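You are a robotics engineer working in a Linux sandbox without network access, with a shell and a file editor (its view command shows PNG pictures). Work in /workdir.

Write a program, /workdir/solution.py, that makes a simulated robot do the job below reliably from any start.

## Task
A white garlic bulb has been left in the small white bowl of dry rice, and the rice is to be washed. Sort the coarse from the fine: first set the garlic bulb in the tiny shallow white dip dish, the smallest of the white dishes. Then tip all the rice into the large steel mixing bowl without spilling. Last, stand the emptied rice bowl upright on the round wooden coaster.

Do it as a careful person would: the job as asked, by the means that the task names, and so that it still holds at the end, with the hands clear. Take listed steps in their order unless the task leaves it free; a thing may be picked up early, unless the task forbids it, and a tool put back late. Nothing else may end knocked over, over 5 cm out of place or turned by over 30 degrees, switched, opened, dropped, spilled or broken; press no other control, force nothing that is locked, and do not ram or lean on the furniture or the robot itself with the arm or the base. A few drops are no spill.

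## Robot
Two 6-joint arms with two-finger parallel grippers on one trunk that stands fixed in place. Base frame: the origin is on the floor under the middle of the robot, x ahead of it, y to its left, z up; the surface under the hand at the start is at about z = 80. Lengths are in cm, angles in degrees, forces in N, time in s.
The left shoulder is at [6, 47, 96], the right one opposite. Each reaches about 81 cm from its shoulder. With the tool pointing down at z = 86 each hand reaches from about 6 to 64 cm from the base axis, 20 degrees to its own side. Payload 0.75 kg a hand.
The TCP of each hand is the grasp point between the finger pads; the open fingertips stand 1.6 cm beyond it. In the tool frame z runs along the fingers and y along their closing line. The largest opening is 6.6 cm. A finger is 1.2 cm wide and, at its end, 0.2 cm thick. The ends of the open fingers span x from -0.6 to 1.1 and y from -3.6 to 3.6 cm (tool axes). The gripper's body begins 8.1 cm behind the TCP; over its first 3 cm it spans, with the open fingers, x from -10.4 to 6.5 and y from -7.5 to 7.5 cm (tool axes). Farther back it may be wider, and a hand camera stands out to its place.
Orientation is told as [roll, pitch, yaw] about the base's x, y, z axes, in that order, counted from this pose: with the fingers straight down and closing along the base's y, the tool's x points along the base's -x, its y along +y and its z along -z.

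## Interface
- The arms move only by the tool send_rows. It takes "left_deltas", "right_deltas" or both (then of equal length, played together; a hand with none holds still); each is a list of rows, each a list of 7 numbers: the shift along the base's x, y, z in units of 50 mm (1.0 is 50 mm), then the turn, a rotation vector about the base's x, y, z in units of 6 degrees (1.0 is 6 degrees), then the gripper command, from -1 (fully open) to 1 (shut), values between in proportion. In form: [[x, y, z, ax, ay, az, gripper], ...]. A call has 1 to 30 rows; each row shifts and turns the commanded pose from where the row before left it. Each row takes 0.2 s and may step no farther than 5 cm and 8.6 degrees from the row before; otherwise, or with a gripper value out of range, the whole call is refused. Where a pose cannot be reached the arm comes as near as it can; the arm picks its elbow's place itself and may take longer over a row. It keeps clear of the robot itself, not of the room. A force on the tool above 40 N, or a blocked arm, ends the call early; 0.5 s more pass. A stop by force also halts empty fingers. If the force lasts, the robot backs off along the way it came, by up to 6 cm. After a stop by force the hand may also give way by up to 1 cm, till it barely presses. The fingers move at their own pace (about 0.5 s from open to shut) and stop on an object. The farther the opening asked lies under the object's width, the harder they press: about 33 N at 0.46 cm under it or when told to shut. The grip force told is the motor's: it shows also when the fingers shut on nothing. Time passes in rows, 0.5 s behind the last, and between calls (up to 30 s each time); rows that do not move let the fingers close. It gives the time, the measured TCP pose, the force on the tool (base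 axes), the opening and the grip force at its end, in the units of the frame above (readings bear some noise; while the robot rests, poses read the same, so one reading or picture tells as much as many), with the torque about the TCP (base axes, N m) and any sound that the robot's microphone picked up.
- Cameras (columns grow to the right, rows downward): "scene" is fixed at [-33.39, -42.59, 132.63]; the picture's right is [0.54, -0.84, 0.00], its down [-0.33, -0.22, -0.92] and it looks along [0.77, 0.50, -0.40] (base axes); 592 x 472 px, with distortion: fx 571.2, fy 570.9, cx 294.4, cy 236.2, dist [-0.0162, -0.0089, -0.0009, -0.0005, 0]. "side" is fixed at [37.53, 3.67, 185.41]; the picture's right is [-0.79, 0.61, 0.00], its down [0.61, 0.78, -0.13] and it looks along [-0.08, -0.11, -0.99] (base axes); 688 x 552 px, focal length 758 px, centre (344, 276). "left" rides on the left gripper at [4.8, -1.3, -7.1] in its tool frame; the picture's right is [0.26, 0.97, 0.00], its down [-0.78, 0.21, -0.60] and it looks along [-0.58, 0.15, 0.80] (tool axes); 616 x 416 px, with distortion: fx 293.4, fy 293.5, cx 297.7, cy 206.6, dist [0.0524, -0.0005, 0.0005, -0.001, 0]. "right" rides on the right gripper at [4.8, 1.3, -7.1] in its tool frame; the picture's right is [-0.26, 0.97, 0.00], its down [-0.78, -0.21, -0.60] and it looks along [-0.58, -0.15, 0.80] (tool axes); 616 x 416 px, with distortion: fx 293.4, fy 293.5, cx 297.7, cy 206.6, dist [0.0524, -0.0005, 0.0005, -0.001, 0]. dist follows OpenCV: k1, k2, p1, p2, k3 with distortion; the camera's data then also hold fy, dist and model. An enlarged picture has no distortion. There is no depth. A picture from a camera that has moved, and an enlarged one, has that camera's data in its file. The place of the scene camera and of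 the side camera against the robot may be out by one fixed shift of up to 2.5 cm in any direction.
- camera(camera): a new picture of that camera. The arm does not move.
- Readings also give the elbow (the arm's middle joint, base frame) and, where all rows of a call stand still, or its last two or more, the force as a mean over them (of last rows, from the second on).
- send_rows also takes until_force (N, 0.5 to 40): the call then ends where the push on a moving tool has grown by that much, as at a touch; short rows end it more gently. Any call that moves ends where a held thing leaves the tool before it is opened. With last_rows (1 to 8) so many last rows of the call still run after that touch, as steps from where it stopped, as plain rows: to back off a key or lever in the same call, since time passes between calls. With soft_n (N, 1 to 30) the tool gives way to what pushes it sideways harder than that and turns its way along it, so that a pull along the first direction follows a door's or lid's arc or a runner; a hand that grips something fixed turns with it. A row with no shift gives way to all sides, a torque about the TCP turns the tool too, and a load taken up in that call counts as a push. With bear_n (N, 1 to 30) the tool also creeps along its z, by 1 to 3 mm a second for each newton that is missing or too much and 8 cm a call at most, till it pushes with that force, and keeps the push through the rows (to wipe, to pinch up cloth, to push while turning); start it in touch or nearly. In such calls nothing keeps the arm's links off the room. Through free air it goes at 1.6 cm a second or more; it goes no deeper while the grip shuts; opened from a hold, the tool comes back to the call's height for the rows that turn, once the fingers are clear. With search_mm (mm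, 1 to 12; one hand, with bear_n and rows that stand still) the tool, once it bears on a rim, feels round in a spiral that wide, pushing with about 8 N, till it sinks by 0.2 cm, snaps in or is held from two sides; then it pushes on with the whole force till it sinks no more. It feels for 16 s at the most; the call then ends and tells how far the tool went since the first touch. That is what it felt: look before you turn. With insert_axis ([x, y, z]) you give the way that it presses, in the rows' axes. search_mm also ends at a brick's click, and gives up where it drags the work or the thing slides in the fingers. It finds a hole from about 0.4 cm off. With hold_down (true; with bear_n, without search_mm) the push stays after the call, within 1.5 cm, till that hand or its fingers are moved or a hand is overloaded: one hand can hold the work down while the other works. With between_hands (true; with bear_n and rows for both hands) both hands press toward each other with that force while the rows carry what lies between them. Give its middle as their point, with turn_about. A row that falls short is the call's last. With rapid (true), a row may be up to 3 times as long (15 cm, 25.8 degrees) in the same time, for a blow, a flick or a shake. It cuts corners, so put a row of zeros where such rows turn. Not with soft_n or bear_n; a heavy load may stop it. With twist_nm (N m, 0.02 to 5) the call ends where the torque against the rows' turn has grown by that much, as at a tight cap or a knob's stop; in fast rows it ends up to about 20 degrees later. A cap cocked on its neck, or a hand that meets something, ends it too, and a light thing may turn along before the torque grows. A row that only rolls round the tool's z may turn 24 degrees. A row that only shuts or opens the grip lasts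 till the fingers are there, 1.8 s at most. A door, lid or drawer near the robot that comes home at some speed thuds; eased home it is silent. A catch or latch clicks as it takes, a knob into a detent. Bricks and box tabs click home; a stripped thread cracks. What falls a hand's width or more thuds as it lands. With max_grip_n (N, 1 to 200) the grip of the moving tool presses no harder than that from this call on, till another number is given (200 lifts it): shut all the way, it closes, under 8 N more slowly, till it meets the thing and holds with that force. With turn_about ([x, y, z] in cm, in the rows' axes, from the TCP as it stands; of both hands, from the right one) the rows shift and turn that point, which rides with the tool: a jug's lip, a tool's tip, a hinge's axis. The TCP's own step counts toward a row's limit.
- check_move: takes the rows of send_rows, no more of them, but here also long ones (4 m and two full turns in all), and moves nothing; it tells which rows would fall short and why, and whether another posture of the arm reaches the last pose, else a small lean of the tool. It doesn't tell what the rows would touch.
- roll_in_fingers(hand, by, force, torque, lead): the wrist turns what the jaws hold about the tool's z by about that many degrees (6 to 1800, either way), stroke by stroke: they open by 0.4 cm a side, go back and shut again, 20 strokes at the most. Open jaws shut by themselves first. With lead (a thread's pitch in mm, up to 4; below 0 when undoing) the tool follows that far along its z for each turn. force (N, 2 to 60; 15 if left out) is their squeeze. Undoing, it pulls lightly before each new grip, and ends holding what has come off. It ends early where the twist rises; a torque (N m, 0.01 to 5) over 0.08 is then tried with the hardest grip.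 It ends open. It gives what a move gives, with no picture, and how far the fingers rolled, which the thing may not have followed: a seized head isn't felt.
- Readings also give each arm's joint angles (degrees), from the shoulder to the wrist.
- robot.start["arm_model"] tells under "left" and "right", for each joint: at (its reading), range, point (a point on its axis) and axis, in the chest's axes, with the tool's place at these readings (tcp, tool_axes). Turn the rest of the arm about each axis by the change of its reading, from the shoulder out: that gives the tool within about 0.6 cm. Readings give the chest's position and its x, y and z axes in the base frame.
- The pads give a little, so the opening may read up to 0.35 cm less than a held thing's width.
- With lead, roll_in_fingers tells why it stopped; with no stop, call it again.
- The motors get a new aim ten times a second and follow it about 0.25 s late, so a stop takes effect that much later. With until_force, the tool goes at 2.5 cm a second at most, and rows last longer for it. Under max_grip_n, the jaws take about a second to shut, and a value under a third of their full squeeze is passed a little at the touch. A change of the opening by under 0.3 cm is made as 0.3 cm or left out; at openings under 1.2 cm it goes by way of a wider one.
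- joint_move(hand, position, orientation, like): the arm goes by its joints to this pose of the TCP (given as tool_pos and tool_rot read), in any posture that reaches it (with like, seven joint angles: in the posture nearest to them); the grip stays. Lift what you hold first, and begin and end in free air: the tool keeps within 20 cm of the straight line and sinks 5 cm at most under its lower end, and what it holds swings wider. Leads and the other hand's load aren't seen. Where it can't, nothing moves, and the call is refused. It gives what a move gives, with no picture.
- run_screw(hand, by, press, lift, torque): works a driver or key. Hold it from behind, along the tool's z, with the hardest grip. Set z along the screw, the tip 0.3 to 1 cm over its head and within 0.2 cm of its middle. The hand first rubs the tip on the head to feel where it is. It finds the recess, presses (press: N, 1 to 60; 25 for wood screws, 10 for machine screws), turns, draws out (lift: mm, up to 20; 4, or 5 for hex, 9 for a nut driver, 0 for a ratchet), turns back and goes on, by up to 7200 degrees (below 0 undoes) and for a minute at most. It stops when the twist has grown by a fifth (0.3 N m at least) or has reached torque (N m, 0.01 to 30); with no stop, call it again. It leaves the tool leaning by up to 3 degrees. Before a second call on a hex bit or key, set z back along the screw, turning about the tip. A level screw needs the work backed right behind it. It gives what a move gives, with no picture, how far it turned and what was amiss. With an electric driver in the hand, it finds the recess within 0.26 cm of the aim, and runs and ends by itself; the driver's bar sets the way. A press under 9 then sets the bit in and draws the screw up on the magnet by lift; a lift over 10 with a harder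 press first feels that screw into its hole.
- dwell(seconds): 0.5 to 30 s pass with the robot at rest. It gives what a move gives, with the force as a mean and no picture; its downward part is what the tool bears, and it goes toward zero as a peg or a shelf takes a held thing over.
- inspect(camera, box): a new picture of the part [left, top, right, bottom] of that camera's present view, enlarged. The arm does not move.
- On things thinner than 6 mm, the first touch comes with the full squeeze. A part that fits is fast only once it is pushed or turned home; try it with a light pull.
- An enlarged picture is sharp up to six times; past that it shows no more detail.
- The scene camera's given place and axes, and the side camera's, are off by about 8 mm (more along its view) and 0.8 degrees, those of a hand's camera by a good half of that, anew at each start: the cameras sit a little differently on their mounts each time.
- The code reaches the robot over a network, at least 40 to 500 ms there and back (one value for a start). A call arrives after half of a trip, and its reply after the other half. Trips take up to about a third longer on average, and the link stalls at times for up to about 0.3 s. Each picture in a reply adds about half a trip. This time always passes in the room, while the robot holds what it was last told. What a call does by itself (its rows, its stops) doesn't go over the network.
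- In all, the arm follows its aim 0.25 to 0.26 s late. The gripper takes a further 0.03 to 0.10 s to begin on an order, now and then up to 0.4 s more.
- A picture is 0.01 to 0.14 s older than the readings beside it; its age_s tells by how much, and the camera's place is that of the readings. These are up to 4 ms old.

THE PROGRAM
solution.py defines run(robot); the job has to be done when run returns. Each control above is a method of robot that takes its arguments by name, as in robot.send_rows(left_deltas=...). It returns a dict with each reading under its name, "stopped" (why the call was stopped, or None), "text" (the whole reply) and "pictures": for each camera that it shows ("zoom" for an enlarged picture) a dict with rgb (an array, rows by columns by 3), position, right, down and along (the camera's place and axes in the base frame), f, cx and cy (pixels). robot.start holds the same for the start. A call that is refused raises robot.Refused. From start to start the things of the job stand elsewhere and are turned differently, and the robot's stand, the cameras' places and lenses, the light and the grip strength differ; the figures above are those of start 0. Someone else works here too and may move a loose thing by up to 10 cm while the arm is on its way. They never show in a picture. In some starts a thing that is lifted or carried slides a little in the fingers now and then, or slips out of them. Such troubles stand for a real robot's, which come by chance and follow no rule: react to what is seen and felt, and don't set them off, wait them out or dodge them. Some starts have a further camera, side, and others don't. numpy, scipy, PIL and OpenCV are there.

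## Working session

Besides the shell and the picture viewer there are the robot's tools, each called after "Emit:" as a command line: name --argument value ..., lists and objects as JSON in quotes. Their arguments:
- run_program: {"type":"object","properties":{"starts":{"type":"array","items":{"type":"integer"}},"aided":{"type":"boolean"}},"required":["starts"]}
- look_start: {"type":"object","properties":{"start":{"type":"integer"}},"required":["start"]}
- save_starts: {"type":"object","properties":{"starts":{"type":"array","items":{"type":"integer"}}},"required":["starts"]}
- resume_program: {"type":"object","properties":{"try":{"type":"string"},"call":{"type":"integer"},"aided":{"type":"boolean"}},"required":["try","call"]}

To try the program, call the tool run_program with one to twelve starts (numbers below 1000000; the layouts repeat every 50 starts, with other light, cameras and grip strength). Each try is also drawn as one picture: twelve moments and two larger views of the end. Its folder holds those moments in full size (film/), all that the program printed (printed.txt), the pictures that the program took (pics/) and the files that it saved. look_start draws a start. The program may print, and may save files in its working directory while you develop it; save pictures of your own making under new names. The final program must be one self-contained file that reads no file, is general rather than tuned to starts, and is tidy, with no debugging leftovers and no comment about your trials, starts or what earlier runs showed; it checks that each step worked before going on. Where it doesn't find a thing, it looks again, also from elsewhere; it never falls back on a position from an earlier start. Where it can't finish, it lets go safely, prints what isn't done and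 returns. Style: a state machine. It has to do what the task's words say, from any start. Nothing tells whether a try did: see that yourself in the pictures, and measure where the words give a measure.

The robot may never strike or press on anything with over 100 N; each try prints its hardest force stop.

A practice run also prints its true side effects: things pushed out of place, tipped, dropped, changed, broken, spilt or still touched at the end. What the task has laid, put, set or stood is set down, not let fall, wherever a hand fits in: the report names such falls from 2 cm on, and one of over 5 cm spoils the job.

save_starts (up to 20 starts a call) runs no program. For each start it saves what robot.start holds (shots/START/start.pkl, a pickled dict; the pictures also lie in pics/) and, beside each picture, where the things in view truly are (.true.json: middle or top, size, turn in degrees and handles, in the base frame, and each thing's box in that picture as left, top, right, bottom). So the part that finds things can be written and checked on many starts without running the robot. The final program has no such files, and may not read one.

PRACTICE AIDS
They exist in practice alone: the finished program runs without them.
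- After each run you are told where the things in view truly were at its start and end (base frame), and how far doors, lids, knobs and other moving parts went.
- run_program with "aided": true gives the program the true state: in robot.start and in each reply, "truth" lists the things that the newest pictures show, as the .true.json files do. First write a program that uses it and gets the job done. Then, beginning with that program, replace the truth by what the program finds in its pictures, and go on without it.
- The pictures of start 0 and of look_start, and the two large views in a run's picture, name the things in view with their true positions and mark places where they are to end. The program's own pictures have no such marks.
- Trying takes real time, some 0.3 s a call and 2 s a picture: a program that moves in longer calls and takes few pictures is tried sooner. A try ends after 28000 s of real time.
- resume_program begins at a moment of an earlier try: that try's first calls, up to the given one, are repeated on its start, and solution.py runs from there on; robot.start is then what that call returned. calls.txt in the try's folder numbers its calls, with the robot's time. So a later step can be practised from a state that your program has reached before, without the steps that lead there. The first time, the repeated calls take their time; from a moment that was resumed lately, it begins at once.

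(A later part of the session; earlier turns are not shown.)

```bash
cd /workdir; mkdir -p dev; cat > dev/tab.py <<'E'
import pickle,json,glob,numpy as np
for i in range(60):
    s=pickle.load(open(f'shots/{i}/start.pkl','rb'))
    T={t['name']:t for t in json.load(open(f'shots/{i}/pics/000_scene.true.json'))['things']}
    f=lambda n:(T[n]['centre'],T[n]['size'],T[n]['foot_top_z']) if n in T else None
    print(i,'G',f('garlic bulb'),T['garlic bulb']['tilt'],'B',f('small rice bowl')[:2],'D',f('dip dish')[:2],'S',f('steel mixing bowl')[:2],'C',f('round wooden coaster')[:2])
print()
for i in range(60):
    s=pickle.load(open(f'shots/{i}/start.pkl','rb'))
    T={t['name']:t for t in json.load(open(f'shots/{i}/pics/000_scene.true.json'))['things']}
    p=s['pictures']
    print(i,s['left_tool_pos'],s['right_tool_pos'],s['right_tool_rot'],s['chest position'],p['scene']['position'],p['scene']['along'],p['scene']['f'],p['scene']['rgb'].shape,p['side']['position'] if 'side' in p else None,p['right']['f'],p['right']['rgb'].shape, len(T))
E
python3 dev/tab.py
```

```text
0 G ([40.0, -27.0, 83.3], [5.6, 5.6, 5.1], [80.7, 85.8]) 0 B ([40.0, -27.0, 82.8], [11.6, 11.6, 5.7]) D ([29.6, -12.3, 81.5], [8.5, 8.3, 3.0]) S ([38.0, 11.0, 86.2], [26.0, 25.6, 12.5]) C ([47.0, -15.0, 80.7], [10.8, 10.8, 1.4])
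1 G ([40.0, -22.0, 83.3], [5.6, 5.6, 5.1], [80.7, 85.8]) 0 B ([40.0, -22.0, 82.8], [11.6, 11.6, 5.7]) D ([32.1, -8.3, 81.5], [8.5, 8.3, 3.0]) S ([38.0, 16.0, 86.2], [26.0, 25.6, 12.5]) C ([47.0, -10.0, 80.7], [10.8, 10.8, 1.4])
2 G ([40.0, -22.0, 83.3], [5.6, 5.6, 5.1], [80.7, 85.8]) 0 B ([40.0, -22.0, 82.8], [11.6, 11.6, 5.7]) D ([31.9, -9.3, 81.5], [8.5, 8.3, 3.0]) S ([33.7, 17.0, 86.2], [26.0, 25.6, 12.5]) C ([47.0, -10.0, 80.7], [10.8, 10.8, 1.4])
3 G ([40.0, -27.0, 83.3], [5.6, 5.6, 5.1], [80.7, 85.8]) 0 B ([40.0, -27.0, 82.8], [11.6, 11.6, 5.7]) D ([27.8, -14.9, 81.5], [8.5, 8.3, 3.0]) S ([32.8, 5.4, 86.2], [26.0, 25.6, 12.5]) C ([47.0, -15.0, 80.7], [10.8, 10.8, 1.4])
4 G ([45.0, -27.0, 83.3], [5.6, 5.6, 5.1], [80.7, 85.8]) 0 B ([45.0, -27.0, 82.8], [11.6, 11.6, 5.7]) D ([35.4, -8.4, 81.5], [8.5, 8.3, 3.0]) S ([40.2, 17.1, 86.2], [26.0, 25.6, 12.5]) C ([52.0, -15.0, 80.7], [10.8, 10.8, 1.4])
5 G ([40.0, -17.0, 83.3], [5.6, 5.6, 5.1], [80.7, 85.8]) 0 B ([40.0, -17.0, 82.8], [11.6, 11.6, 5.7]) D ([35.4, -4.3, 81.5], [8.5, 8.3, 3.0]) S ([34.1, 18.2, 86.2], [26.0, 25.6, 12.5]) C ([47.0, -5.0, 80.7], [10.8, 10.8, 1.4])
6 G ([45.0, -17.0, 83.3], [5.6, 5.6, 5.1], [80.7, 85.8]) 0 B ([45.0, -17.0, 82.8], [11.6, 11.6, 5.7]) D ([32.4, -4.8, 81.5], [8.5, 8.3, 3.0]) S ([41.4, 25.3, 86.2], [26.0, 25.6, 12.5]) C ([48.1, -1.9, 80.7], [10.8, 10.8, 1.4])
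7 G ([45.0, -22.0, 83.3], [5.6, 5.6, 5.1], [80.7, 85.8]) 0 B ([45.0, -22.0, 82.8], [11.6, 11.6, 5.7]) D ([36.3, -6.1, 81.5], [8.5, 8.3, 3.0]) S ([43.0, 16.0, 86.2], [26.0, 25.6, 12.5]) C ([52.0, -10.0, 80.7], [10.8, 10.8, 1.4])
8 G ([40.0, -22.0, 83.3], [5.6, 5.6, 5.1], [80.7, 85.8]) 0 B ([40.0, -22.0, 82.8], [11.6, 11.6, 5.7]) D ([33.5, -6.5, 81.5], [8.5, 8.3, 3.0]) S ([38.0, 16.0, 86.2], [26.0, 25.6, 12.5]) C ([47.0, -10.0, 80.7], [10.8, 10.8, 1.4])
9 G ([45.0, -17.0, 83.3], [5.6, 5.6, 5.1], [80.7, 85.8]) 0 B ([45.0, -17.0, 82.8], [11.6, 11.6, 5.7]) D ([36.4, -3.0, 81.5], [8.5, 8.3, 3.0]) S ([43.0, 21.0, 86.2], [26.0, 25.6, 12.5]) C ([52.0, -5.0, 80.7], [10.8, 10.8, 1.4])
10 G ([40.0, -27.0, 83.3], [5.6, 5.6, 5.1], [80.7, 85.8]) 0 B ([40.0, -27.0, 82.8], [11.6, 11.6, 5.7]) D ([29.5, -9.1, 81.5], [8.5, 8.3, 3.0]) S ([38.0, 11.0, 86.2], [26.0, 25.6, 12.5]) C ([42.4, -10.6, 80.7], [10.8, 10.8, 1.4])
11 G ([40.0, -17.0, 83.3], [5.6, 5.6, 5.1], [80.7, 85.8]) 0 B ([40.0, -17.0, 82.8], [11.6, 11.6, 5.7]) D ([32.3, -1.8, 81.5], [8.5, 8.3, 3.0]) S ([35.6, 19.0, 86.2], [26.0, 25.6, 12.5]) C ([47.0, -5.0, 80.7], [10.8, 10.8, 1.4])
12 G ([40.0, -22.0, 83.3], [5.6, 5.6, 5.1], [80.7, 85.8]) 0 B ([40.0, -22.0, 82.8], [11.6, 11.6, 5.7]) D ([27.9, -10.3, 81.5], [8.5, 8.3, 3.0]) S ([36.4, 19.4, 86.2], [26.0, 25.6, 12.5]) C ([47.0, -10.0, 80.7], [10.8, 10.8, 1.4])
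13 G ([40.0, -22.0, 83.3], [5.6, 5.6, 5.1], [80.7, 85.8]) 0 B ([40.0, -22.0, 82.8], [11.6, 11.6, 5.7]) D ([32.5, -8.3, 81.5], [8.5, 8.3, 3.0]) S ([33.6, 17.1, 86.2], [26.0, 25.6, 12.5]) C ([47.0, -10.0, 80.7], [10.8, 10.8, 1.4])
14 G ([40.0, -22.0, 83.3], [5.6, 5.6, 5.1], [80.7, 85.8]) 0 B ([40.0, -22.0, 82.8], [11.6, 11.6, 5.7]) D ([33.5, -5.8, 81.5], [8.5, 8.3, 3.0]) S ([36.4, 21.0, 86.2], [26.0, 25.6, 12.5]) C ([47.0, -10.0, 80.7], [10.8, 10.8, 1.4])
15 G ([40.0, -22.0, 83.3], [5.6, 5.6, 5.1], [80.7, 85.8]) 0 B ([40.0, -22.0, 82.8], [11.6, 11.6, 5.7]) D ([28.6, -6.6, 81.5], [8.5, 8.3, 3.0]) S ([34.4, 14.1, 86.2], [26.0, 25.6, 12.5]) C ([42.7, -7.7, 80.7], [10.8, 10.8, 1.4])
16 G ([40.0, -27.0, 83.3], [5.6, 5.6, 5.1], [80.7, 85.8]) 0 B ([40.0, -27.0, 82.8], [11.6, 11.6, 5.7]) D ([27.1, -10.3, 81.5], [8.5, 8.3, 3.0]) S ([33.8, 10.9, 86.2], [26.0, 25.6, 12.5]) C ([47.0, -15.0, 80.7], [10.8, 10.8, 1.4])
17 G ([40.0, -17.0, 83.3], [5.6, 5.6, 5.1], [80.7, 85.8]) 0 B ([40.0, -17.0, 82.8], [11.6, 11.6, 5.7]) D ([33.3, 0.7, 81.5], [8.5, 8.3, 3.0]) S ([33.8, 21.3, 86.2], [26.0, 25.6, 12.5]) C ([47.0, -5.0, 80.7], [10.8, 10.8, 1.4])
18 G ([40.0, -22.0, 83.3], [5.6, 5.6, 5.1], [80.7, 85.8]) 0 B ([40.0, -22.0, 82.8], [11.6, 11.6, 5.7]) D ([31.6, -5.8, 81.5], [8.5, 8.3, 3.0]) S ([38.0, 16.0, 86.2], [26.0, 25.6, 12.5]) C ([47.0, -10.0, 80.7], [10.8, 10.8, 1.4])
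19 G ([40.0, -17.0, 83.3], [5.6, 5.6, 5.1], [80.7, 85.8]) 0 B ([40.0, -17.0, 82.8], [11.6, 11.6, 5.7]) D ([31.8, -1.0, 81.5], [8.5, 8.3, 3.0]) S ([38.0, 21.0, 86.2], [26.0, 25.6, 12.5]) C ([47.0, -5.0, 80.7], [10.8, 10.8, 1.4])
20 G ([45.0, -22.0, 83.3], [5.6, 5.6, 5.1], [80.7, 85.8]) 0 B ([45.0, -22.0, 82.8], [11.6, 11.6, 5.7]) D ([40.8, -7.4, 81.5], [8.5, 8.3, 3.0]) S ([39.1, 12.2, 86.2], [26.0, 25.6, 12.5]) C ([52.0, -10.0, 80.7], [10.8, 10.8, 1.4])
21 G ([45.0, -27.0, 83.3], [5.6, 5.6, 5.1], [80.7, 85.8]) 0 B ([45.0, -27.0, 82.8], [11.6, 11.6, 5.7]) D ([37.8, -11.4, 81.5], [8.5, 8.3, 3.0]) S ([40.0, 17.4, 86.2], [26.0, 25.6, 12.5]) C ([52.0, -15.0, 80.7], [10.8, 10.8, 1.4])
22 G ([40.0, -22.0, 83.3], [5.6, 5.6, 5.1], [80.7, 85.8]) 0 B ([40.0, -22.0, 82.8], [11.6, 11.6, 5.7]) D ([29.0, -4.9, 81.5], [8.5, 8.3, 3.0]) S ([38.0, 16.0, 86.2], [26.0, 25.6, 12.5]) C ([47.0, -10.0, 80.7], [10.8, 10.8, 1.4])
23 G ([40.0, -22.0, 83.3], [5.6, 5.6, 5.1], [80.7, 85.8]) 0 B ([40.0, -22.0, 82.8], [11.6, 11.6, 5.7]) D ([29.6, -6.0, 81.5], [8.5, 8.3, 3.0]) S ([37.1, 22.0, 86.2], [26.0, 25.6, 12.5]) C ([47.0, -10.0, 80.7], [10.8, 10.8, 1.4])
24 G ([40.0, -22.0, 83.3], [5.6, 5.6, 5.1], [80.7, 85.8]) 0 B ([40.0, -22.0, 82.8], [11.6, 11.6, 5.7]) D ([33.8, -6.0, 81.5], [8.5, 8.3, 3.0]) S ([38.0, 16.0, 86.2], [26.0, 25.6, 12.5]) C ([47.0, -10.0, 80.7], [10.8, 10.8, 1.4])
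25 G ([45.0, -27.0, 83.3], [5.6, 5.6, 5.1], [80.7, 85.8]) 0 B ([45.0, -27.0, 82.8], [11.6, 11.6, 5.7]) D ([35.2, -8.1, 81.5], [8.5, 8.3, 3.0]) S ([38.1, 12.1, 86.2], [26.0, 25.6, 12.5]) C ([52.0, -15.0, 80.7], [10.8, 10.8, 1.4])
26 G ([45.0, -17.0, 83.3], [5.6, 5.6, 5.1], [80.7, 85.8]) 0 B ([45.0, -17.0, 82.8], [11.6, 11.6, 5.7]) D ([37.0, -3.8, 81.5], [8.5, 8.3, 3.0]) S ([41.2, 24.2, 86.2], [26.0, 25.6, 12.5]) C ([52.0, -5.0, 80.7], [10.8, 10.8, 1.4])
27 G ([45.0, -22.0, 83.3], [5.6, 5.6, 5.1], [80.7, 85.8]) 0 B ([45.0, -22.0, 82.8], [11.6, 11.6, 5.7]) D ([38.1, -8.1, 81.5], [8.5, 8.3, 3.0]) S ([43.0, 16.0, 86.2], [26.0, 25.6, 12.5]) C ([52.0, -10.0, 80.7], [10.8, 10.8, 1.4])
28 G ([40.0, -27.0, 83.3], [5.6, 5.6, 5.1], [80.7, 85.8]) 0 B ([40.0, -27.0, 82.8], [11.6, 11.6, 5.7]) D ([34.6, -12.9, 81.5], [8.5, 8.3, 3.0]) S ([33.9, 7.5, 86.2], [26.0, 25.6, 12.5]) C ([47.0, -15.0, 80.7], [10.8, 10.8, 1.4])
29 G ([40.0, -22.0, 83.3], [5.6, 5.6, 5.1], [80.7, 85.8]) 0 B ([40.0, -22.0, 82.8], [11.6, 11.6, 5.7]) D ([28.1, 0.2, 81.5], [8.5, 8.3, 3.0]) S ([33.0, 21.4, 86.2], [26.0, 25.6, 12.5]) C ([47.0, -10.0, 80.7], [10.8, 10.8, 1.4])
30 G ([40.0, -27.0, 83.3], [5.6, 5.6, 5.1], [80.7, 85.8]) 0 B ([40.0, -27.0, 82.8], [11.6, 11.6, 5.7]) D ([33.6, -10.5, 81.5], [8.5, 8.3, 3.0]) S ([38.0, 11.0, 86.2], [26.0, 25.6, 12.5]) C ([47.0, -15.0, 80.7], [10.8, 10.8, 1.4])
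31 G ([40.0, -27.0, 83.3], [5.6, 5.6, 5.1], [80.7, 85.8]) 0 B ([40.0, -27.0, 82.8], [11.6, 11.6, 5.7]) D ([33.8, -13.1, 81.5], [8.5, 8.3, 3.0]) S ([34.2, 13.9, 86.2], [26.0, 25.6, 12.5]) C ([47.0, -15.0, 80.7], [10.8, 10.8, 1.4])
32 G ([40.0, -22.0, 83.3], [5.6, 5.6, 5.1], [80.7, 85.8]) 0 B ([40.0, -22.0, 82.8], [11.6, 11.6, 5.7]) D ([26.8, -11.0, 81.5], [8.5, 8.3, 3.0]) S ([35.4, 20.0, 86.2], [26.0, 25.6, 12.5]) C ([41.6, -2.3, 80.7], [10.8, 10.8, 1.4])
33 G ([40.0, -27.0, 83.3], [5.6, 5.6, 5.1], [80.7, 85.8]) 0 B ([40.0, -27.0, 82.8], [11.6, 11.6, 5.7]) D ([30.2, -10.8, 81.5], [8.5, 8.3, 3.0]) S ([38.0, 11.0, 86.2], [26.0, 25.6, 12.5]) C ([42.7, -13.1, 80.7], [10.8, 10.8, 1.4])
34 G ([40.0, -22.0, 83.3], [5.6, 5.6, 5.1], [80.7, 85.8]) 0 B ([40.0, -22.0, 82.8], [11.6, 11.6, 5.7]) D ([27.6, -3.5, 81.5], [8.5, 8.3, 3.0]) S ([33.1, 16.3, 86.2], [26.0, 25.6, 12.5]) C ([42.5, -6.3, 80.7], [10.8, 10.8, 1.4])
35 G ([40.0, -22.0, 83.3], [5.6, 5.6, 5.1], [80.7, 85.8]) 0 B ([40.0, -22.0, 82.8], [11.6, 11.6, 5.7]) D ([29.2, -7.0, 81.5], [8.5, 8.3, 3.0]) S ([34.9, 20.4, 86.2], [26.0, 25.6, 12.5]) C ([47.0, -10.0, 80.7], [10.8, 10.8, 1.4])
36 G ([40.0, -27.0, 83.3], [5.6, 5.6, 5.1], [80.7, 85.8]) 0 B ([40.0, -27.0, 82.8], [11.6, 11.6, 5.7]) D ([28.6, -12.2, 81.5], [8.5, 8.3, 3.0]) S ([34.1, 9.0, 86.2], [26.0, 25.6, 12.5]) C ([47.0, -15.0, 80.7], [10.8, 10.8, 1.4])
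37 G ([45.0, -22.0, 83.3], [5.6, 5.6, 5.1], [80.7, 85.8]) 0 B ([45.0, -22.0, 82.8], [11.6, 11.6, 5.7]) D ([36.3, -8.0, 81.5], [8.5, 8.3, 3.0]) S ([43.0, 16.0, 86.2], [26.0, 25.6, 12.5]) C ([52.0, -10.0, 80.7], [10.8, 10.8, 1.4])
38 G ([45.0, -22.0, 83.3], [5.6, 5.6, 5.1], [80.7, 85.8]) 0 B ([45.0, -22.0, 82.8], [11.6, 11.6, 5.7]) D ([31.8, -18.7, 81.5], [8.5, 8.3, 3.0]) S ([38.5, 11.9, 86.2], [26.0, 25.6, 12.5]) C ([52.0, -10.0, 80.7], [10.8, 10.8, 1.4])
39 G ([40.0, -17.0, 83.3], [5.6, 5.6, 5.1], [80.7, 85.8]) 0 B ([40.0, -17.0, 82.8], [11.6, 11.6, 5.7]) D ([27.6, -5.4, 81.5], [8.5, 8.3, 3.0]) S ([38.0, 21.0, 86.2], [26.0, 25.6, 12.5]) C ([47.0, -5.0, 80.7], [10.8, 10.8, 1.4])
40 G ([40.0, -22.0, 83.3], [5.6, 5.6, 5.1], [80.7, 85.8]) 0 B ([40.0, -22.0, 82.8], [11.6, 11.6, 5.7]) D ([29.9, -5.8, 81.5], [8.5, 8.3, 3.0]) S ([38.0, 16.0, 86.2], [26.0, 25.6, 12.5]) C ([47.0, -10.0, 80.7], [10.8, 10.8, 1.4])
41 G ([40.0, -22.0, 83.3], [5.6, 5.6, 5.1], [80.7, 85.8]) 0 B ([40.0, -22.0, 82.8], [11.6, 11.6, 5.7]) D ([30.1, -7.3, 81.5], [8.5, 8.3, 3.0]) S ([35.4, 18.5, 86.2], [26.0, 25.6, 12.5]) C ([47.0, -10.0, 80.7], [10.8, 10.8, 1.4])
42 G ([40.0, -22.0, 83.3], [5.6, 5.6, 5.1], [80.7, 85.8]) 0 B ([40.0, -22.0, 82.8], [11.6, 11.6, 5.7]) D ([35.9, -4.2, 81.5], [8.5, 8.3, 3.0]) S ([35.3, 16.0, 86.2], [26.0, 25.6, 12.5]) C ([47.0, -10.0, 80.7], [10.8, 10.8, 1.4])
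43 G ([45.0, -27.0, 83.3], [5.6, 5.6, 5.1], [80.7, 85.8]) 0 B ([45.0, -27.0, 82.8], [11.6, 11.6, 5.7]) D ([32.9, -10.3, 81.5], [8.5, 8.3, 3.0]) S ([38.8, 12.8, 86.2], [26.0, 25.6, 12.5]) C ([52.0, -15.0, 80.7], [10.8, 10.8, 1.4])
44 G ([40.0, -17.0, 83.3], [5.6, 5.6, 5.1], [80.7, 85.8]) 0 B ([40.0, -17.0, 82.8], [11.6, 11.6, 5.7]) D ([28.2, -0.4, 81.5], [8.5, 8.3, 3.0]) S ([38.0, 21.0, 86.2], [26.0, 25.6, 12.5]) C ([47.0, -5.0, 80.7], [10.8, 10.8, 1.4])
45 G ([45.0, -7.0, 83.3], [5.6, 5.6, 5.1], [80.7, 85.8]) 0 B ([45.0, -7.0, 82.8], [11.6, 11.6, 5.7]) D ([35.0, 11.4, 81.5], [8.5, 8.3, 3.0]) S ([39.8, 32.3, 86.2], [26.0, 25.6, 12.5]) C ([52.0, 5.0, 80.7], [10.8, 10.8, 1.4])
46 G ([40.0, -12.0, 83.3], [5.6, 5.6, 5.1], [80.7, 85.8]) 0 B ([40.0, -12.0, 82.8], [11.6, 11.6, 5.7]) D ([32.9, 3.8, 81.5], [8.5, 8.3, 3.0]) S ([38.0, 26.0, 86.2], [26.0, 25.6, 12.5]) C ([47.0, 0.0, 80.7], [10.8, 10.8, 1.4])
47 G ([40.0, -27.0, 83.3], [5.6, 5.6, 5.1], [80.7, 85.8]) 0 B ([40.0, -27.0, 82.8], [11.6, 11.6, 5.7]) D ([29.6, -9.5, 81.5], [8.5, 8.3, 3.0]) S ([34.5, 11.2, 86.2], [26.0, 25.6, 12.5]) C ([42.2, -12.5, 80.7], [10.8, 10.8, 1.4])
48 G ([40.0, -22.0, 83.3], [5.6, 5.6, 5.1], [80.7, 85.8]) 0 B ([40.0, -22.0, 82.8], [11.6, 11.6, 5.7]) D ([27.6, -12.5, 81.5], [8.5, 8.3, 3.0]) S ([34.9, 11.3, 86.2], [26.0, 25.6, 12.5]) C ([47.0, -10.0, 80.7], [10.8, 10.8, 1.4])
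49 G ([45.0, -27.0, 83.3], [5.6, 5.6, 5.1], [80.7, 85.8]) 0 B ([45.0, -27.0, 82.8], [11.6, 11.6, 5.7]) D ([36.5, -11.4, 81.5], [8.5, 8.3, 3.0]) S ([39.4, 14.8, 86.2], [26.0, 25.6, 12.5]) C ([52.0, -15.0, 80.7], [10.8, 10.8, 1.4])
50 G ([40.0, -27.0, 83.3], [5.6, 5.6, 5.1], [80.7, 85.8]) 0 B ([40.0, -27.0, 82.8], [11.6, 11.6, 5.7]) D ([29.6, -12.3, 81.5], [8.5, 8.3, 3.0]) S ([38.0, 11.0, 86.2], [26.0, 25.6, 12.5]) C ([47.0, -15.0, 80.7], [10.8, 10.8, 1.4])
51 G ([40.0, -22.0, 83.3], [5.6, 5.6, 5.1], [80.7, 85.8]) 0 B ([40.0, -22.0, 82.8], [11.6, 11.6, 5.7]) D ([32.1, -8.3, 81.5], [8.5, 8.3, 3.0]) S ([38.0, 16.0, 86.2], [26.0, 25.6, 12.5]) C ([47.0, -10.0, 80.7], [10.8, 10.8, 1.4])
52 G ([40.0, -22.0, 83.3], [5.6, 5.6, 5.1], [80.7, 85.8]) 0 B ([40.0, -22.0, 82.8], [11.6, 11.6, 5.7]) D ([31.9, -9.3, 81.5], [8.5, 8.3, 3.0]) S ([33.7, 17.0, 86.2], [26.0, 25.6, 12.5]) C ([47.0, -10.0, 80.7], [10.8, 10.8, 1.4])
53 G ([40.0, -27.0, 83.3], [5.6, 5.6, 5.1], [80.7, 85.8]) 0 B ([40.0, -27.0, 82.8], [11.6, 11.6, 5.7]) D ([27.8, -14.9, 81.5], [8.5, 8.3, 3.0]) S ([32.8, 5.4, 86.2], [26.0, 25.6, 12.5]) C ([47.0, -15.0, 80.7], [10.8, 10.8, 1.4])
54 G ([45.0, -27.0, 83.3], [5.6, 5.6, 5.1], [80.7, 85.8]) 0 B ([45.0, -27.0, 82.8], [11.6, 11.6, 5.7]) D ([35.4, -8.4, 81.5], [8.5, 8.3, 3.0]) S ([40.2, 17.1, 86.2], [26.0, 25.6, 12.5]) C ([52.0, -15.0, 80.7], [10.8, 10.8, 1.4])
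55 G ([40.0, -17.0, 83.3], [5.6, 5.6, 5.1], [80.7, 85.8]) 0 B ([40.0, -17.0, 82.8], [11.6, 11.6, 5.7]) D ([35.4, -4.3, 81.5], [8.5, 8.3, 3.0]) S ([34.1, 18.2, 86.2], [26.0, 25.6, 12.5]) C ([47.0, -5.0, 80.7], [10.8, 10.8, 1.4])
56 G ([45.0, -17.0, 83.3], [5.6, 5.6, 5.1], [80.7, 85.8]) 0 B ([45.0, -17.0, 82.8], [11.6, 11.6, 5.7]) D ([32.4, -4.8, 81.5], [8.5, 8.3, 3.0]) S ([41.4, 25.3, 86.2], [26.0, 25.6, 12.5]) C ([48.1, -1.9, 80.7], [10.8, 10.8, 1.4])
57 G ([45.0, -22.0, 83.3], [5.6, 5.6, 5.1], [80.7, 85.8]) 0 B ([45.0, -22.0, 82.8], [11.6, 11.6, 5.7]) D ([36.3, -6.1, 81.5], [8.5, 8.3, 3.0]) S ([43.0, 16.0, 86.2], [26.0, 25.6, 12.5]) C ([52.0, -10.0, 80.7], [10.8, 10.8, 1.4])
58 G ([40.0, -22.0, 83.3], [5.6, 5.6, 5.1], [80.7, 85.8]) 0 B ([40.0, -22.0, 82.8], [11.6, 11.6, 5.7]) D ([33.5, -6.5, 81.5], [8.5, 8.3, 3.0]) S ([38.0, 16.0, 86.2], [26.0, 25.6, 12.5]) C ([47.0, -10.0, 80.7], [10.8, 10.8, 1.4])
59 G ([45.0, -17.0, 83.3], [5.6, 5.6, 5.1], [80.7, 85.8]) 0 B ([45.0, -17.0, 82.8], [11.6, 11.6, 5.7]) D ([36.4, -3.0, 81.5], [8.5, 8.3, 3.0]) S ([43.0, 21.0, 86.2], [26.0, 25.6, 12.5]) C ([52.0, -5.0, 80.7], [10.8, 10.8, 1.4])

0 [30.05, 46.96, 117.05] [29.2, -30.03, 117.28] [-0.4, 0.3, 0.0] [0.01, -0.0, 96.01] [-33.39 -42.59 132.63] [ 0.7705  0.4984 -0.3974] 571.2 (472, 592, 3) [ 37.53   3.67 185.41] 293.4 (416, 616, 3) 9
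1 [30.04, 47.0, 117.12] [28.9, -20.56, 117.29] [-0.3, 0.2, 0.0] [0.0, 0.01, 95.98] [-24.91 -51.76 116.51] [ 0.7348  0.637  -0.2331] 622.6 (472, 592, 3) [ 15.5   19.16 181.56] 293.4 (416, 616, 3) 8
2 [30.08, 46.99, 116.64] [28.69, -20.78, 117.2] [-0.5, 0.5, 0.0] [0.01, 0.01, 96.01] [-37.89 -36.98 116.53] [ 0.8464  0.4813 -0.2279] 579.8 (472, 592, 3) [ -6.77  35.15 209.48] 293.4 (416, 616, 3) 8
3 [30.07, 46.95, 116.96] [29.59, -29.64, 117.28] [-0.3, 0.3, -0.1] [0.02, 0.01, 96.01] [-47.18 -33.29 112.5 ] [ 0.9014  0.3983 -0.1696] 559.5 (472, 592, 3) [ 11.28   5.63 184.18] 293.4 (416, 616, 3) 8
4 [30.14, 46.97, 118.97] [26.78, -23.21, 119.37] [-0.4, 0.3, 0.0] [0.01, 0.01, 96.0] [ 37.73 -78.65 113.98] [-0.0209  0.9734 -0.2282] 574.8 (472, 592, 3) [ 10.22  25.27 181.59] 293.4 (416, 616, 3) 8
5 [30.09, 46.98, 116.56] [25.29, -14.19, 117.19] [-0.4, 0.4, 0.1] [0.01, -0.02, 96.01] [-30.36 -37.63 117.03] [ 0.806   0.5402 -0.242 ] 603.6 (472, 592, 3) [ 51.67  30.39 212.11] 293.4 (416, 616, 3) 8
6 [26.72, 11.45, 117.14] [26.68, -11.37, 117.18] [-0.5, 0.4, 0.1] [0.0, 0.01, 96.01] [ 58.62 -62.55 126.15] [-0.3511  0.8292 -0.4349] 537.7 (472, 592, 3) [ 47.08  20.7  176.56] 293.4 (416, 616, 3) 5
7 [30.02, 46.97, 116.89] [28.8, -20.67, 117.21] [-0.4, 0.4, 0.1] [0.0, 0.0, 96.0] [ 76.95 -61.95 113.18] [-0.5603  0.7895 -0.2504] 584.1 (472, 592, 3) [ 56.25  19.16 179.95] 293.4 (416, 616, 3) 8
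8 [30.05, 46.97, 116.87] [30.11, -18.73, 117.22] [-0.4, 0.3, 0.0] [0.01, 0.01, 95.98] [ 61.55 -65.88 118.92] [-0.4215  0.842  -0.3367] 555.9 (472, 592, 3) [ 54.53  17.86 179.12] 293.4 (416, 616, 3) 8
9 [30.05, 47.04, 116.78] [25.92, -13.06, 117.17] [-0.5, 0.4, 0.1] [0.02, 0.01, 96.02] [ 12.38 -64.81 117.85] [ 0.3186  0.9008 -0.2951] 624.6 (472, 592, 3) [ 22.84  25.42 179.04] 293.4 (416, 616, 3) 6
10 [30.04, 46.96, 117.02] [27.82, -21.94, 117.29] [-0.3, 0.2, 0.1] [-0.01, 0.02, 96.01] [ 55.98 -70.67 126.7 ] [-0.3291  0.8222 -0.4644] 567.8 (472, 592, 3) [  6.02  15.18 182.91] 293.4 (416, 616, 3) 8
11 [30.05, 47.04, 116.89] [30.23, -18.54, 117.16] [-0.5, 0.3, 0.0] [0.02, 0.0, 96.0] [ 83.77 -40.92 130.9 ] [-0.6716  0.5738 -0.4687] 525.7 (472, 592, 3) [  8.77  24.44 177.21] 293.4 (416, 616, 3) 9
12 [30.01, 46.97, 117.01] [28.08, -21.64, 117.3] [-0.3, 0.3, 0.1] [-0.01, -0.02, 96.01] [-37.51 -41.42 117.29] [ 0.8234  0.5138 -0.2406] 601.0 (472, 592, 3) [  3.8   23.88 179.35] 293.4 (416, 616, 3) 7
13 [30.09, 47.03, 116.8] [28.69, -20.88, 117.2] [-0.5, 0.3, 0.0] [0.01, 0.01, 95.99] [  62.01 -103.32  119.51] [-0.2955  0.93   -0.2186] 624.6 (472, 592, 3) [ 20.65  10.67 182.4 ] 293.4 (416, 616, 3) 8
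14 [30.06, 47.05, 116.97] [28.43, -21.2, 117.25] [-0.4, 0.1, 0.0] [-0.0, 0.02, 96.0] [-32.24 -42.09 119.46] [ 0.8015  0.5377 -0.2616] 588.9 (472, 592, 3) [ 46.89  13.1  181.3 ] 293.4 (416, 616, 3) 8
15 [30.09, 46.99, 116.93] [27.04, -22.92, 117.26] [-0.4, 0.1, 0.1] [-0.01, -0.01, 96.0] [-41.9  -40.64 111.5 ] [ 0.8557  0.4949 -0.1508] 611.5 (472, 592, 3) [ 35.87 -12.28 181.32] 293.4 (416, 616, 3) 8
16 [30.08, 46.97, 116.94] [29.88, -29.37, 117.24] [-0.4, 0.4, -0.1] [0.01, -0.01, 95.99] [ 69.02 -65.9  123.19] [-0.5023  0.7738 -0.386 ] 527.8 (472, 592, 3) [  7.31  22.26 182.28] 293.4 (416, 616, 3) 8
17 [30.06, 46.99, 116.83] [26.37, -12.22, 117.14] [-0.5, 0.4, 0.1] [0.01, 0.01, 95.99] [ 71.49 -52.14 128.72] [-0.5609  0.6929 -0.453 ] 507.0 (472, 592, 3) [ 41.    38.68 212.29] 293.4 (416, 616, 3) 8
18 [30.05, 46.98, 116.74] [30.25, -18.5, 117.19] [-0.3, 0.5, 0.1] [-0.01, 0.01, 96.0] [  38.42 -104.93  130.89] [-0.0761  0.9393 -0.3344] 624.6 (472, 592, 3) [ 22.08  11.03 182.78] 293.4 (416, 616, 3) 8
19 [26.74, 11.35, 117.09] [25.73, -13.39, 117.24] [-0.3, 0.4, 0.1] [0.0, 0.0, 95.99] [ 55.52 -59.91 129.33] [-0.3525  0.8008 -0.4841] 529.0 (472, 592, 3) [ 44.09   2.25 209.62] 293.4 (416, 616, 3) 5
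20 [30.05, 47.04, 116.68] [29.46, -19.65, 117.18] [-0.4, 0.3, 0.1] [0.0, -0.01, 95.99] [ 67.76 -63.43 125.15] [-0.457   0.7881 -0.4123] 512.0 (472, 592, 3) [ 68.65  35.39 209.94] 293.4 (416, 616, 3) 8
21 [30.07, 46.96, 116.74] [28.55, -20.92, 117.27] [-0.3, 0.4, 0.1] [0.01, -0.02, 95.99] [ 45.51 -75.79 120.34] [-0.1249  0.9225 -0.3653] 590.4 (472, 592, 3) [ 44.11  10.51 184.63] 293.4 (416, 616, 3) 8
22 [30.09, 46.98, 119.3] [28.8, -20.61, 119.75] [-0.4, 0.4, 0.1] [0.01, -0.01, 96.01] [ 59.91 -67.19 119.34] [-0.3985  0.8565 -0.3281] 540.3 (472, 592, 3) [ 39.46  21.69 183.77] 293.4 (416, 616, 3) 8
23 [30.03, 46.97, 116.92] [29.95, -18.97, 117.2] [-0.5, 0.3, 0.1] [0.01, 0.02, 95.99] [-29.8  -44.3  128.04] [ 0.7551  0.5537 -0.3511] 608.1 (472, 592, 3) [ 21.51  25.92 181.9 ] 293.4 (416, 616, 3) 8
24 [30.03, 46.98, 117.07] [27.92, -21.83, 117.27] [-0.4, 0.3, 0.0] [-0.0, -0.02, 95.99] [-36.41 -31.92 127.21] [ 0.8307  0.4416 -0.339 ] 566.1 (472, 592, 3) [ -0.79  19.87 176.2 ] 293.4 (416, 616, 3) 8
25 [30.07, 46.99, 119.15] [27.29, -22.63, 119.53] [-0.5, 0.3, 0.1] [-0.01, 0.01, 95.99] [-33.49 -39.24 128.72] [ 0.8095  0.4798 -0.3383] 538.8 (472, 592, 3) [  6.86  15.03 182.24] 293.4 (416, 616, 3) 8
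26 [30.01, 47.04, 116.79] [26.44, -12.06, 117.17] [-0.5, 0.3, 0.1] [0.01, -0.0, 96.0] [ 82.44 -51.1  120.64] [-0.6382  0.6849 -0.3515] 562.9 (472, 592, 3) [ 31.42  19.88 180.36] 293.4 (416, 616, 3) 6
27 [30.07, 46.99, 116.9] [30.18, -18.63, 117.16] [-0.5, 0.4, 0.0] [-0.01, 0.0, 96.0] [  57.08 -100.46  138.83] [-0.2009  0.8842 -0.4216] 624.6 (472, 592, 3) [ 30.72  32.2  179.92] 293.4 (416, 616, 3) 8
28 [30.06, 46.98, 116.99] [28.56, -30.6, 117.34] [-0.3, 0.2, 0.1] [-0.0, -0.02, 96.01] [ 41.79 -72.93 128.42] [-0.1327  0.8598 -0.493 ] 592.9 (472, 592, 3) [  7.7   16.36 180.98] 293.4 (416, 616, 3) 9
29 [30.0, 46.96, 116.74] [29.84, -19.09, 117.18] [-0.4, 0.4, 0.1] [-0.01, -0.01, 95.99] [-33.39 -42.46 126.41] [ 0.7827  0.529  -0.3279] 606.6 (472, 592, 3) [ 11.38  26.39 180.59] 293.4 (416, 616, 3) 8
30 [30.08, 46.97, 116.95] [31.43, -27.7, 117.25] [-0.4, 0.3, 0.0] [0.0, 0.0, 95.98] [-39.96 -39.7  111.28] [ 0.8691  0.4715 -0.1492] 551.2 (472, 592, 3) [ 31.58 -12.87 182.73] 293.4 (416, 616, 3) 9
31 [30.04, 46.96, 116.99] [30.36, -28.84, 117.27] [-0.2, 0.3, 0.0] [0.0, -0.01, 96.01] [  24.9  -109.34  131.12] [ 0.0643  0.9401 -0.3348] 624.6 (472, 592, 3) [ 38.58   6.68 184.87] 293.4 (416, 616, 3) 8
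32 [30.06, 47.03, 116.94] [27.12, -22.82, 117.26] [-0.4, 0.4, 0.0] [-0.0, 0.01, 95.98] [ 35.15 -69.05 131.99] [-0.1315  0.8329 -0.5375] 618.5 (472, 592, 3) [3.0640e+01 1.4000e-01 1.8406e+02] 293.4 (416, 616, 3) 8
33 [30.08, 47.0, 116.97] [29.31, -29.93, 117.3] [-0.3, 0.3, 0.0] [0.0, 0.01, 96.0] [ 53.53 -74.3  116.6 ] [-0.3015  0.903  -0.306 ] 576.1 (472, 592, 3) [ 11.35  -7.74 182.86] 293.4 (416, 616, 3) 9
34 [30.06, 47.05, 116.84] [29.57, -19.42, 117.18] [-0.3, 0.3, 0.2] [-0.01, -0.02, 96.0] [-35.45 -44.5  125.01] [ 0.7856  0.5364 -0.3082] 623.2 (472, 592, 3) [-10.92  40.23 209.9 ] 293.4 (416, 616, 3) 8
35 [30.06, 47.03, 116.56] [28.34, -21.24, 117.21] [-0.4, 0.5, 0.2] [0.01, 0.0, 96.0] [ 63.18 -64.7  120.21] [-0.4518  0.8186 -0.3546] 547.8 (472, 592, 3) [ 42.37  -3.91 181.27] 293.4 (416, 616, 3) 8
36 [30.06, 47.02, 119.82] [26.85, -23.08, 120.16] [-0.4, 0.4, 0.2] [0.0, 0.01, 96.0] [ 34.62 -77.18 122.39] [-0.0652  0.9196 -0.3875] 617.2 (472, 592, 3) [ 57.3   16.86 182.25] 293.4 (416, 616, 3) 8
37 [30.03, 46.94, 116.82] [28.61, -20.97, 117.23] [-0.4, 0.3, 0.1] [0.01, 0.01, 96.02] [ 28.28 -68.11 131.11] [ 0.0743  0.8577 -0.5087] 624.6 (472, 592, 3) [ 49.39   7.43 181.96] 293.4 (416, 616, 3) 8
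38 [30.06, 47.02, 116.91] [27.12, -22.86, 117.23] [-0.4, 0.4, 0.0] [-0.01, 0.0, 96.0] [-51.52 -61.67 146.49] [ 0.7284  0.5459 -0.4141] 624.6 (472, 592, 3) [ 10.83  14.28 181.04] 293.4 (416, 616, 3) 8
39 [27.47, 9.43, 117.11] [28.89, -20.53, 117.22] [-0.5, 0.3, 0.0] [-0.01, -0.0, 96.0] [ 62.46 -62.59 112.39] [-0.4509  0.8627 -0.2291] 579.2 (472, 592, 3) [ 49.06   9.24 173.64] 293.4 (416, 616, 3) 7
40 [30.05, 47.02, 116.96] [28.61, -20.92, 117.24] [-0.4, 0.4, 0.0] [-0.01, 0.01, 96.0] [ 67.15 -63.13 119.22] [-0.4932  0.8013 -0.3387] 555.5 (472, 592, 3) [ 15.68  11.6  182.51] 293.4 (416, 616, 3) 7
41 [30.06, 47.06, 116.82] [29.23, -19.95, 117.25] [-0.3, 0.5, 0.2] [-0.01, 0.01, 96.0] [ 40.62 -72.1  117.47] [-0.1472  0.9373 -0.316 ] 594.6 (472, 592, 3) [ 40.18  18.78 182.17] 293.4 (416, 616, 3) 8
42 [30.04, 46.95, 116.83] [30.75, -17.69, 117.21] [-0.4, 0.3, 0.0] [0.0, 0.01, 96.0] [ 53.26 -66.18 126.9 ] [-0.3213  0.8205 -0.4729] 570.0 (472, 592, 3) [  6.05  30.77 175.66] 293.4 (416, 616, 3) 8
43 [30.02, 46.99, 116.93] [28.22, -21.47, 117.25] [-0.4, 0.3, 0.0] [0.01, 0.01, 96.0] [ 78.45 -62.42 125.5 ] [-0.5623  0.7185 -0.4093] 519.0 (472, 592, 3) [ 18.18  13.02 184.45] 293.4 (416, 616, 3) 8
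44 [30.06, 47.04, 117.09] [29.8, -19.21, 117.25] [-0.4, 0.2, 0.0] [0.02, 0.03, 96.0] [-20.04 -52.33 119.9 ] [ 0.6662  0.6935 -0.2743] 624.6 (472, 592, 3) [  1.04   0.25 176.57] 293.4 (416, 616, 3) 9
45 [29.14, 20.23, 117.28] [30.03, -47.02, 115.81] [-0.1, 0.5, -0.1] [0.01, 0.0, 96.01] [  6.01 -79.8  133.86] [ 0.3     0.8784 -0.372 ] 624.6 (472, 592, 3) [ 53.28  28.74 182.63] 293.4 (416, 616, 3) 6
46 [26.83, 11.12, 117.22] [30.04, -47.02, 115.86] [-0.2, 0.4, -0.1] [0.0, 0.0, 96.0] [ -5.25 -78.7  127.14] [ 0.4878  0.8136 -0.3164] 624.6 (472, 592, 3) [ 38.2    5.49 185.61] 293.4 (416, 616, 3) 10
47 [30.03, 47.04, 116.89] [28.61, -30.5, 117.32] [-0.2, 0.4, 0.1] [-0.01, 0.0, 95.99] [-32.12 -46.8  133.44] [ 0.7502  0.5307 -0.3944] 592.3 (472, 592, 3) [ 20.23   5.72 186.08] 293.4 (416, 616, 3) 9
48 [30.01, 47.05, 116.87] [29.27, -29.84, 117.33] [-0.2, 0.4, 0.1] [0.02, 0.0, 96.0] [-63.63 -55.25 140.12] [ 0.7974  0.4897 -0.3526] 624.6 (472, 592, 3) [  4.45   1.4  179.25] 293.4 (416, 616, 3) 9
49 [30.08, 46.94, 116.89] [31.05, -28.12, 117.26] [-0.4, 0.4, 0.0] [-0.03, -0.01, 95.99] [  4.65 -72.75 112.28] [ 0.4814  0.8562 -0.1876] 624.6 (472, 592, 3) [ 46.56  -2.72 184.1 ] 293.4 (416, 616, 3) 8
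50 [30.04, 46.98, 117.04] [28.61, -30.59, 117.26] [-0.4, 0.3, 0.0] [-0.0, 0.0, 95.99] [-39.55 -32.94 133.48] [ 0.8226  0.3997 -0.4043] 540.0 (472, 592, 3) [ 60.73  13.55 179.69] 293.4 (416, 616, 3) 8
51 [30.05, 46.98, 117.09] [30.23, -18.56, 117.26] [-0.4, 0.2, 0.0] [-0.01, -0.01, 95.99] [ 13.53 -68.9  124.59] [ 0.2296  0.8876 -0.3994] 624.6 (472, 592, 3) [ 52.21   9.45 180.35] 293.4 (416, 616, 3) 7
52 [30.08, 46.96, 116.69] [26.98, -22.93, 117.25] [-0.4, 0.4, 0.1] [0.01, -0.01, 96.01] [-23.2  -51.39 122.14] [ 0.7121  0.6345 -0.3007] 624.6 (472, 592, 3) [ 16.87  16.5  181.91] 293.4 (416, 616, 3) 8
53 [30.05, 46.98, 115.79] [29.48, -29.76, 120.56] [-0.3, 0.2, 0.0] [-0.0, 0.01, 96.01] [ 16.49 -77.13 120.72] [ 0.1727  0.9352 -0.3091] 606.2 (472, 592, 3) [  5.27   5.25 184.89] 293.4 (416, 616, 3) 8
54 [30.09, 46.96, 116.89] [30.71, -28.5, 117.29] [-0.2, 0.3, 0.0] [0.02, -0.01, 95.99] [  35.18 -107.37  140.12] [-0.0034  0.9071 -0.4208] 624.6 (472, 592, 3) [ 10.4    4.17 182.23] 293.4 (416, 616, 3) 8
55 [30.1, 46.97, 116.57] [25.5, -13.83, 117.18] [-0.5, 0.4, 0.1] [0.0, -0.01, 95.99] [ 57.28 -62.94 117.11] [-0.3925  0.8621 -0.3204] 578.7 (472, 592, 3) [ 28.29  21.28 179.75] 293.4 (416, 616, 3) 8
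56 [30.09, 47.0, 116.55] [25.95, -12.95, 117.2] [-0.4, 0.3, 0.1] [0.02, 0.01, 96.0] [ 46.46 -68.85 113.64] [-0.2166  0.943  -0.2527] 604.0 (472, 592, 3) [ 12.09  44.36 211.53] 293.4 (416, 616, 3) 8
57 [30.01, 46.99, 116.92] [28.75, -20.7, 117.23] [-0.4, 0.4, 0.0] [-0.0, 0.01, 96.0] [ 46.82 -71.8  117.34] [-0.1558  0.9364 -0.3145] 591.3 (472, 592, 3) [ 52.47  24.46 180.09] 293.4 (416, 616, 3) 8
58 [30.05, 46.98, 116.89] [28.68, -20.9, 117.22] [-0.4, 0.4, -0.1] [0.01, -0.0, 96.0] [ 68.38 -60.11 126.81] [-0.5051  0.7489 -0.429 ] 509.1 (472, 592, 3) [  4.62  12.1  178.79] 293.4 (416, 616, 3) 8
59 [27.14, 10.36, 117.13] [25.71, -13.47, 117.16] [-0.4, 0.4, 0.1] [0.01, 0.0, 96.0] [ 43.01 -67.94 119.77] [-0.1176  0.9304 -0.347 ] 611.0 (472, 592, 3) [ 49.57  18.71 173.3 ] 293.4 (416, 616, 3) 5
```

```bash
cd /workdir; cat > dev/mont.py <<'E'
import sys,cv2,numpy as np
def mont(paths,out,cols,scale=1.0,labels=None):
    ims=[]
    for k,p in enumerate(paths):
        im=cv2.imread(p) if isinstance(p,str) else p
        im=cv2.resize(im,None,fx=scale,fy=scale,interpolation=cv2.INTER_AREA if scale<1 else cv2.INTER_CUBIC)
        if labels: cv2.putText(im,str(labels[k]),(5,20),0,0.6,(0,255,255),2)
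        ims.append(im)
    h=max(i.shape[0] for i in ims);w=max(i.shape[1] for i in ims)
    rows=(len(ims)+cols-1)//cols
    M=np.zeros((rows*h,cols*w,3),np.uint8)
    for k,i in enumerate(ims): M[k//cols*h:k//cols*h+i.shape[0],k%cols*w:k%cols*w+i.shape[1]]=i
    cv2.imwrite(out,M)
if __name__=='__main__':
    mont(sys.argv[4:],sys.argv[1],int(sys.argv[2]),float(sys.argv[3]),[p.split('/')[-1][:-4] if 'shots' not in p else p.split('/')[1] for p in sys.argv[4:]])
E
python3 dev/mont.py /tmp/m1.png 4 0.7 shots/{1,3,4,6,7,11,13,20,38,45,46,48}/pics/000_scene.png
python3 dev/mont.py /tmp/m2.png 4 0.6 shots/{1,3,4,6,7,11,13,20,38,45,46,48}/pics/000_side.png
python3 dev/mont.py /tmp/m3.png 3 0.8 shots/{1,3,4,6,7,11,13,20,38,45,46,48}/pics/000_right.png
```

```text
(no output)
```

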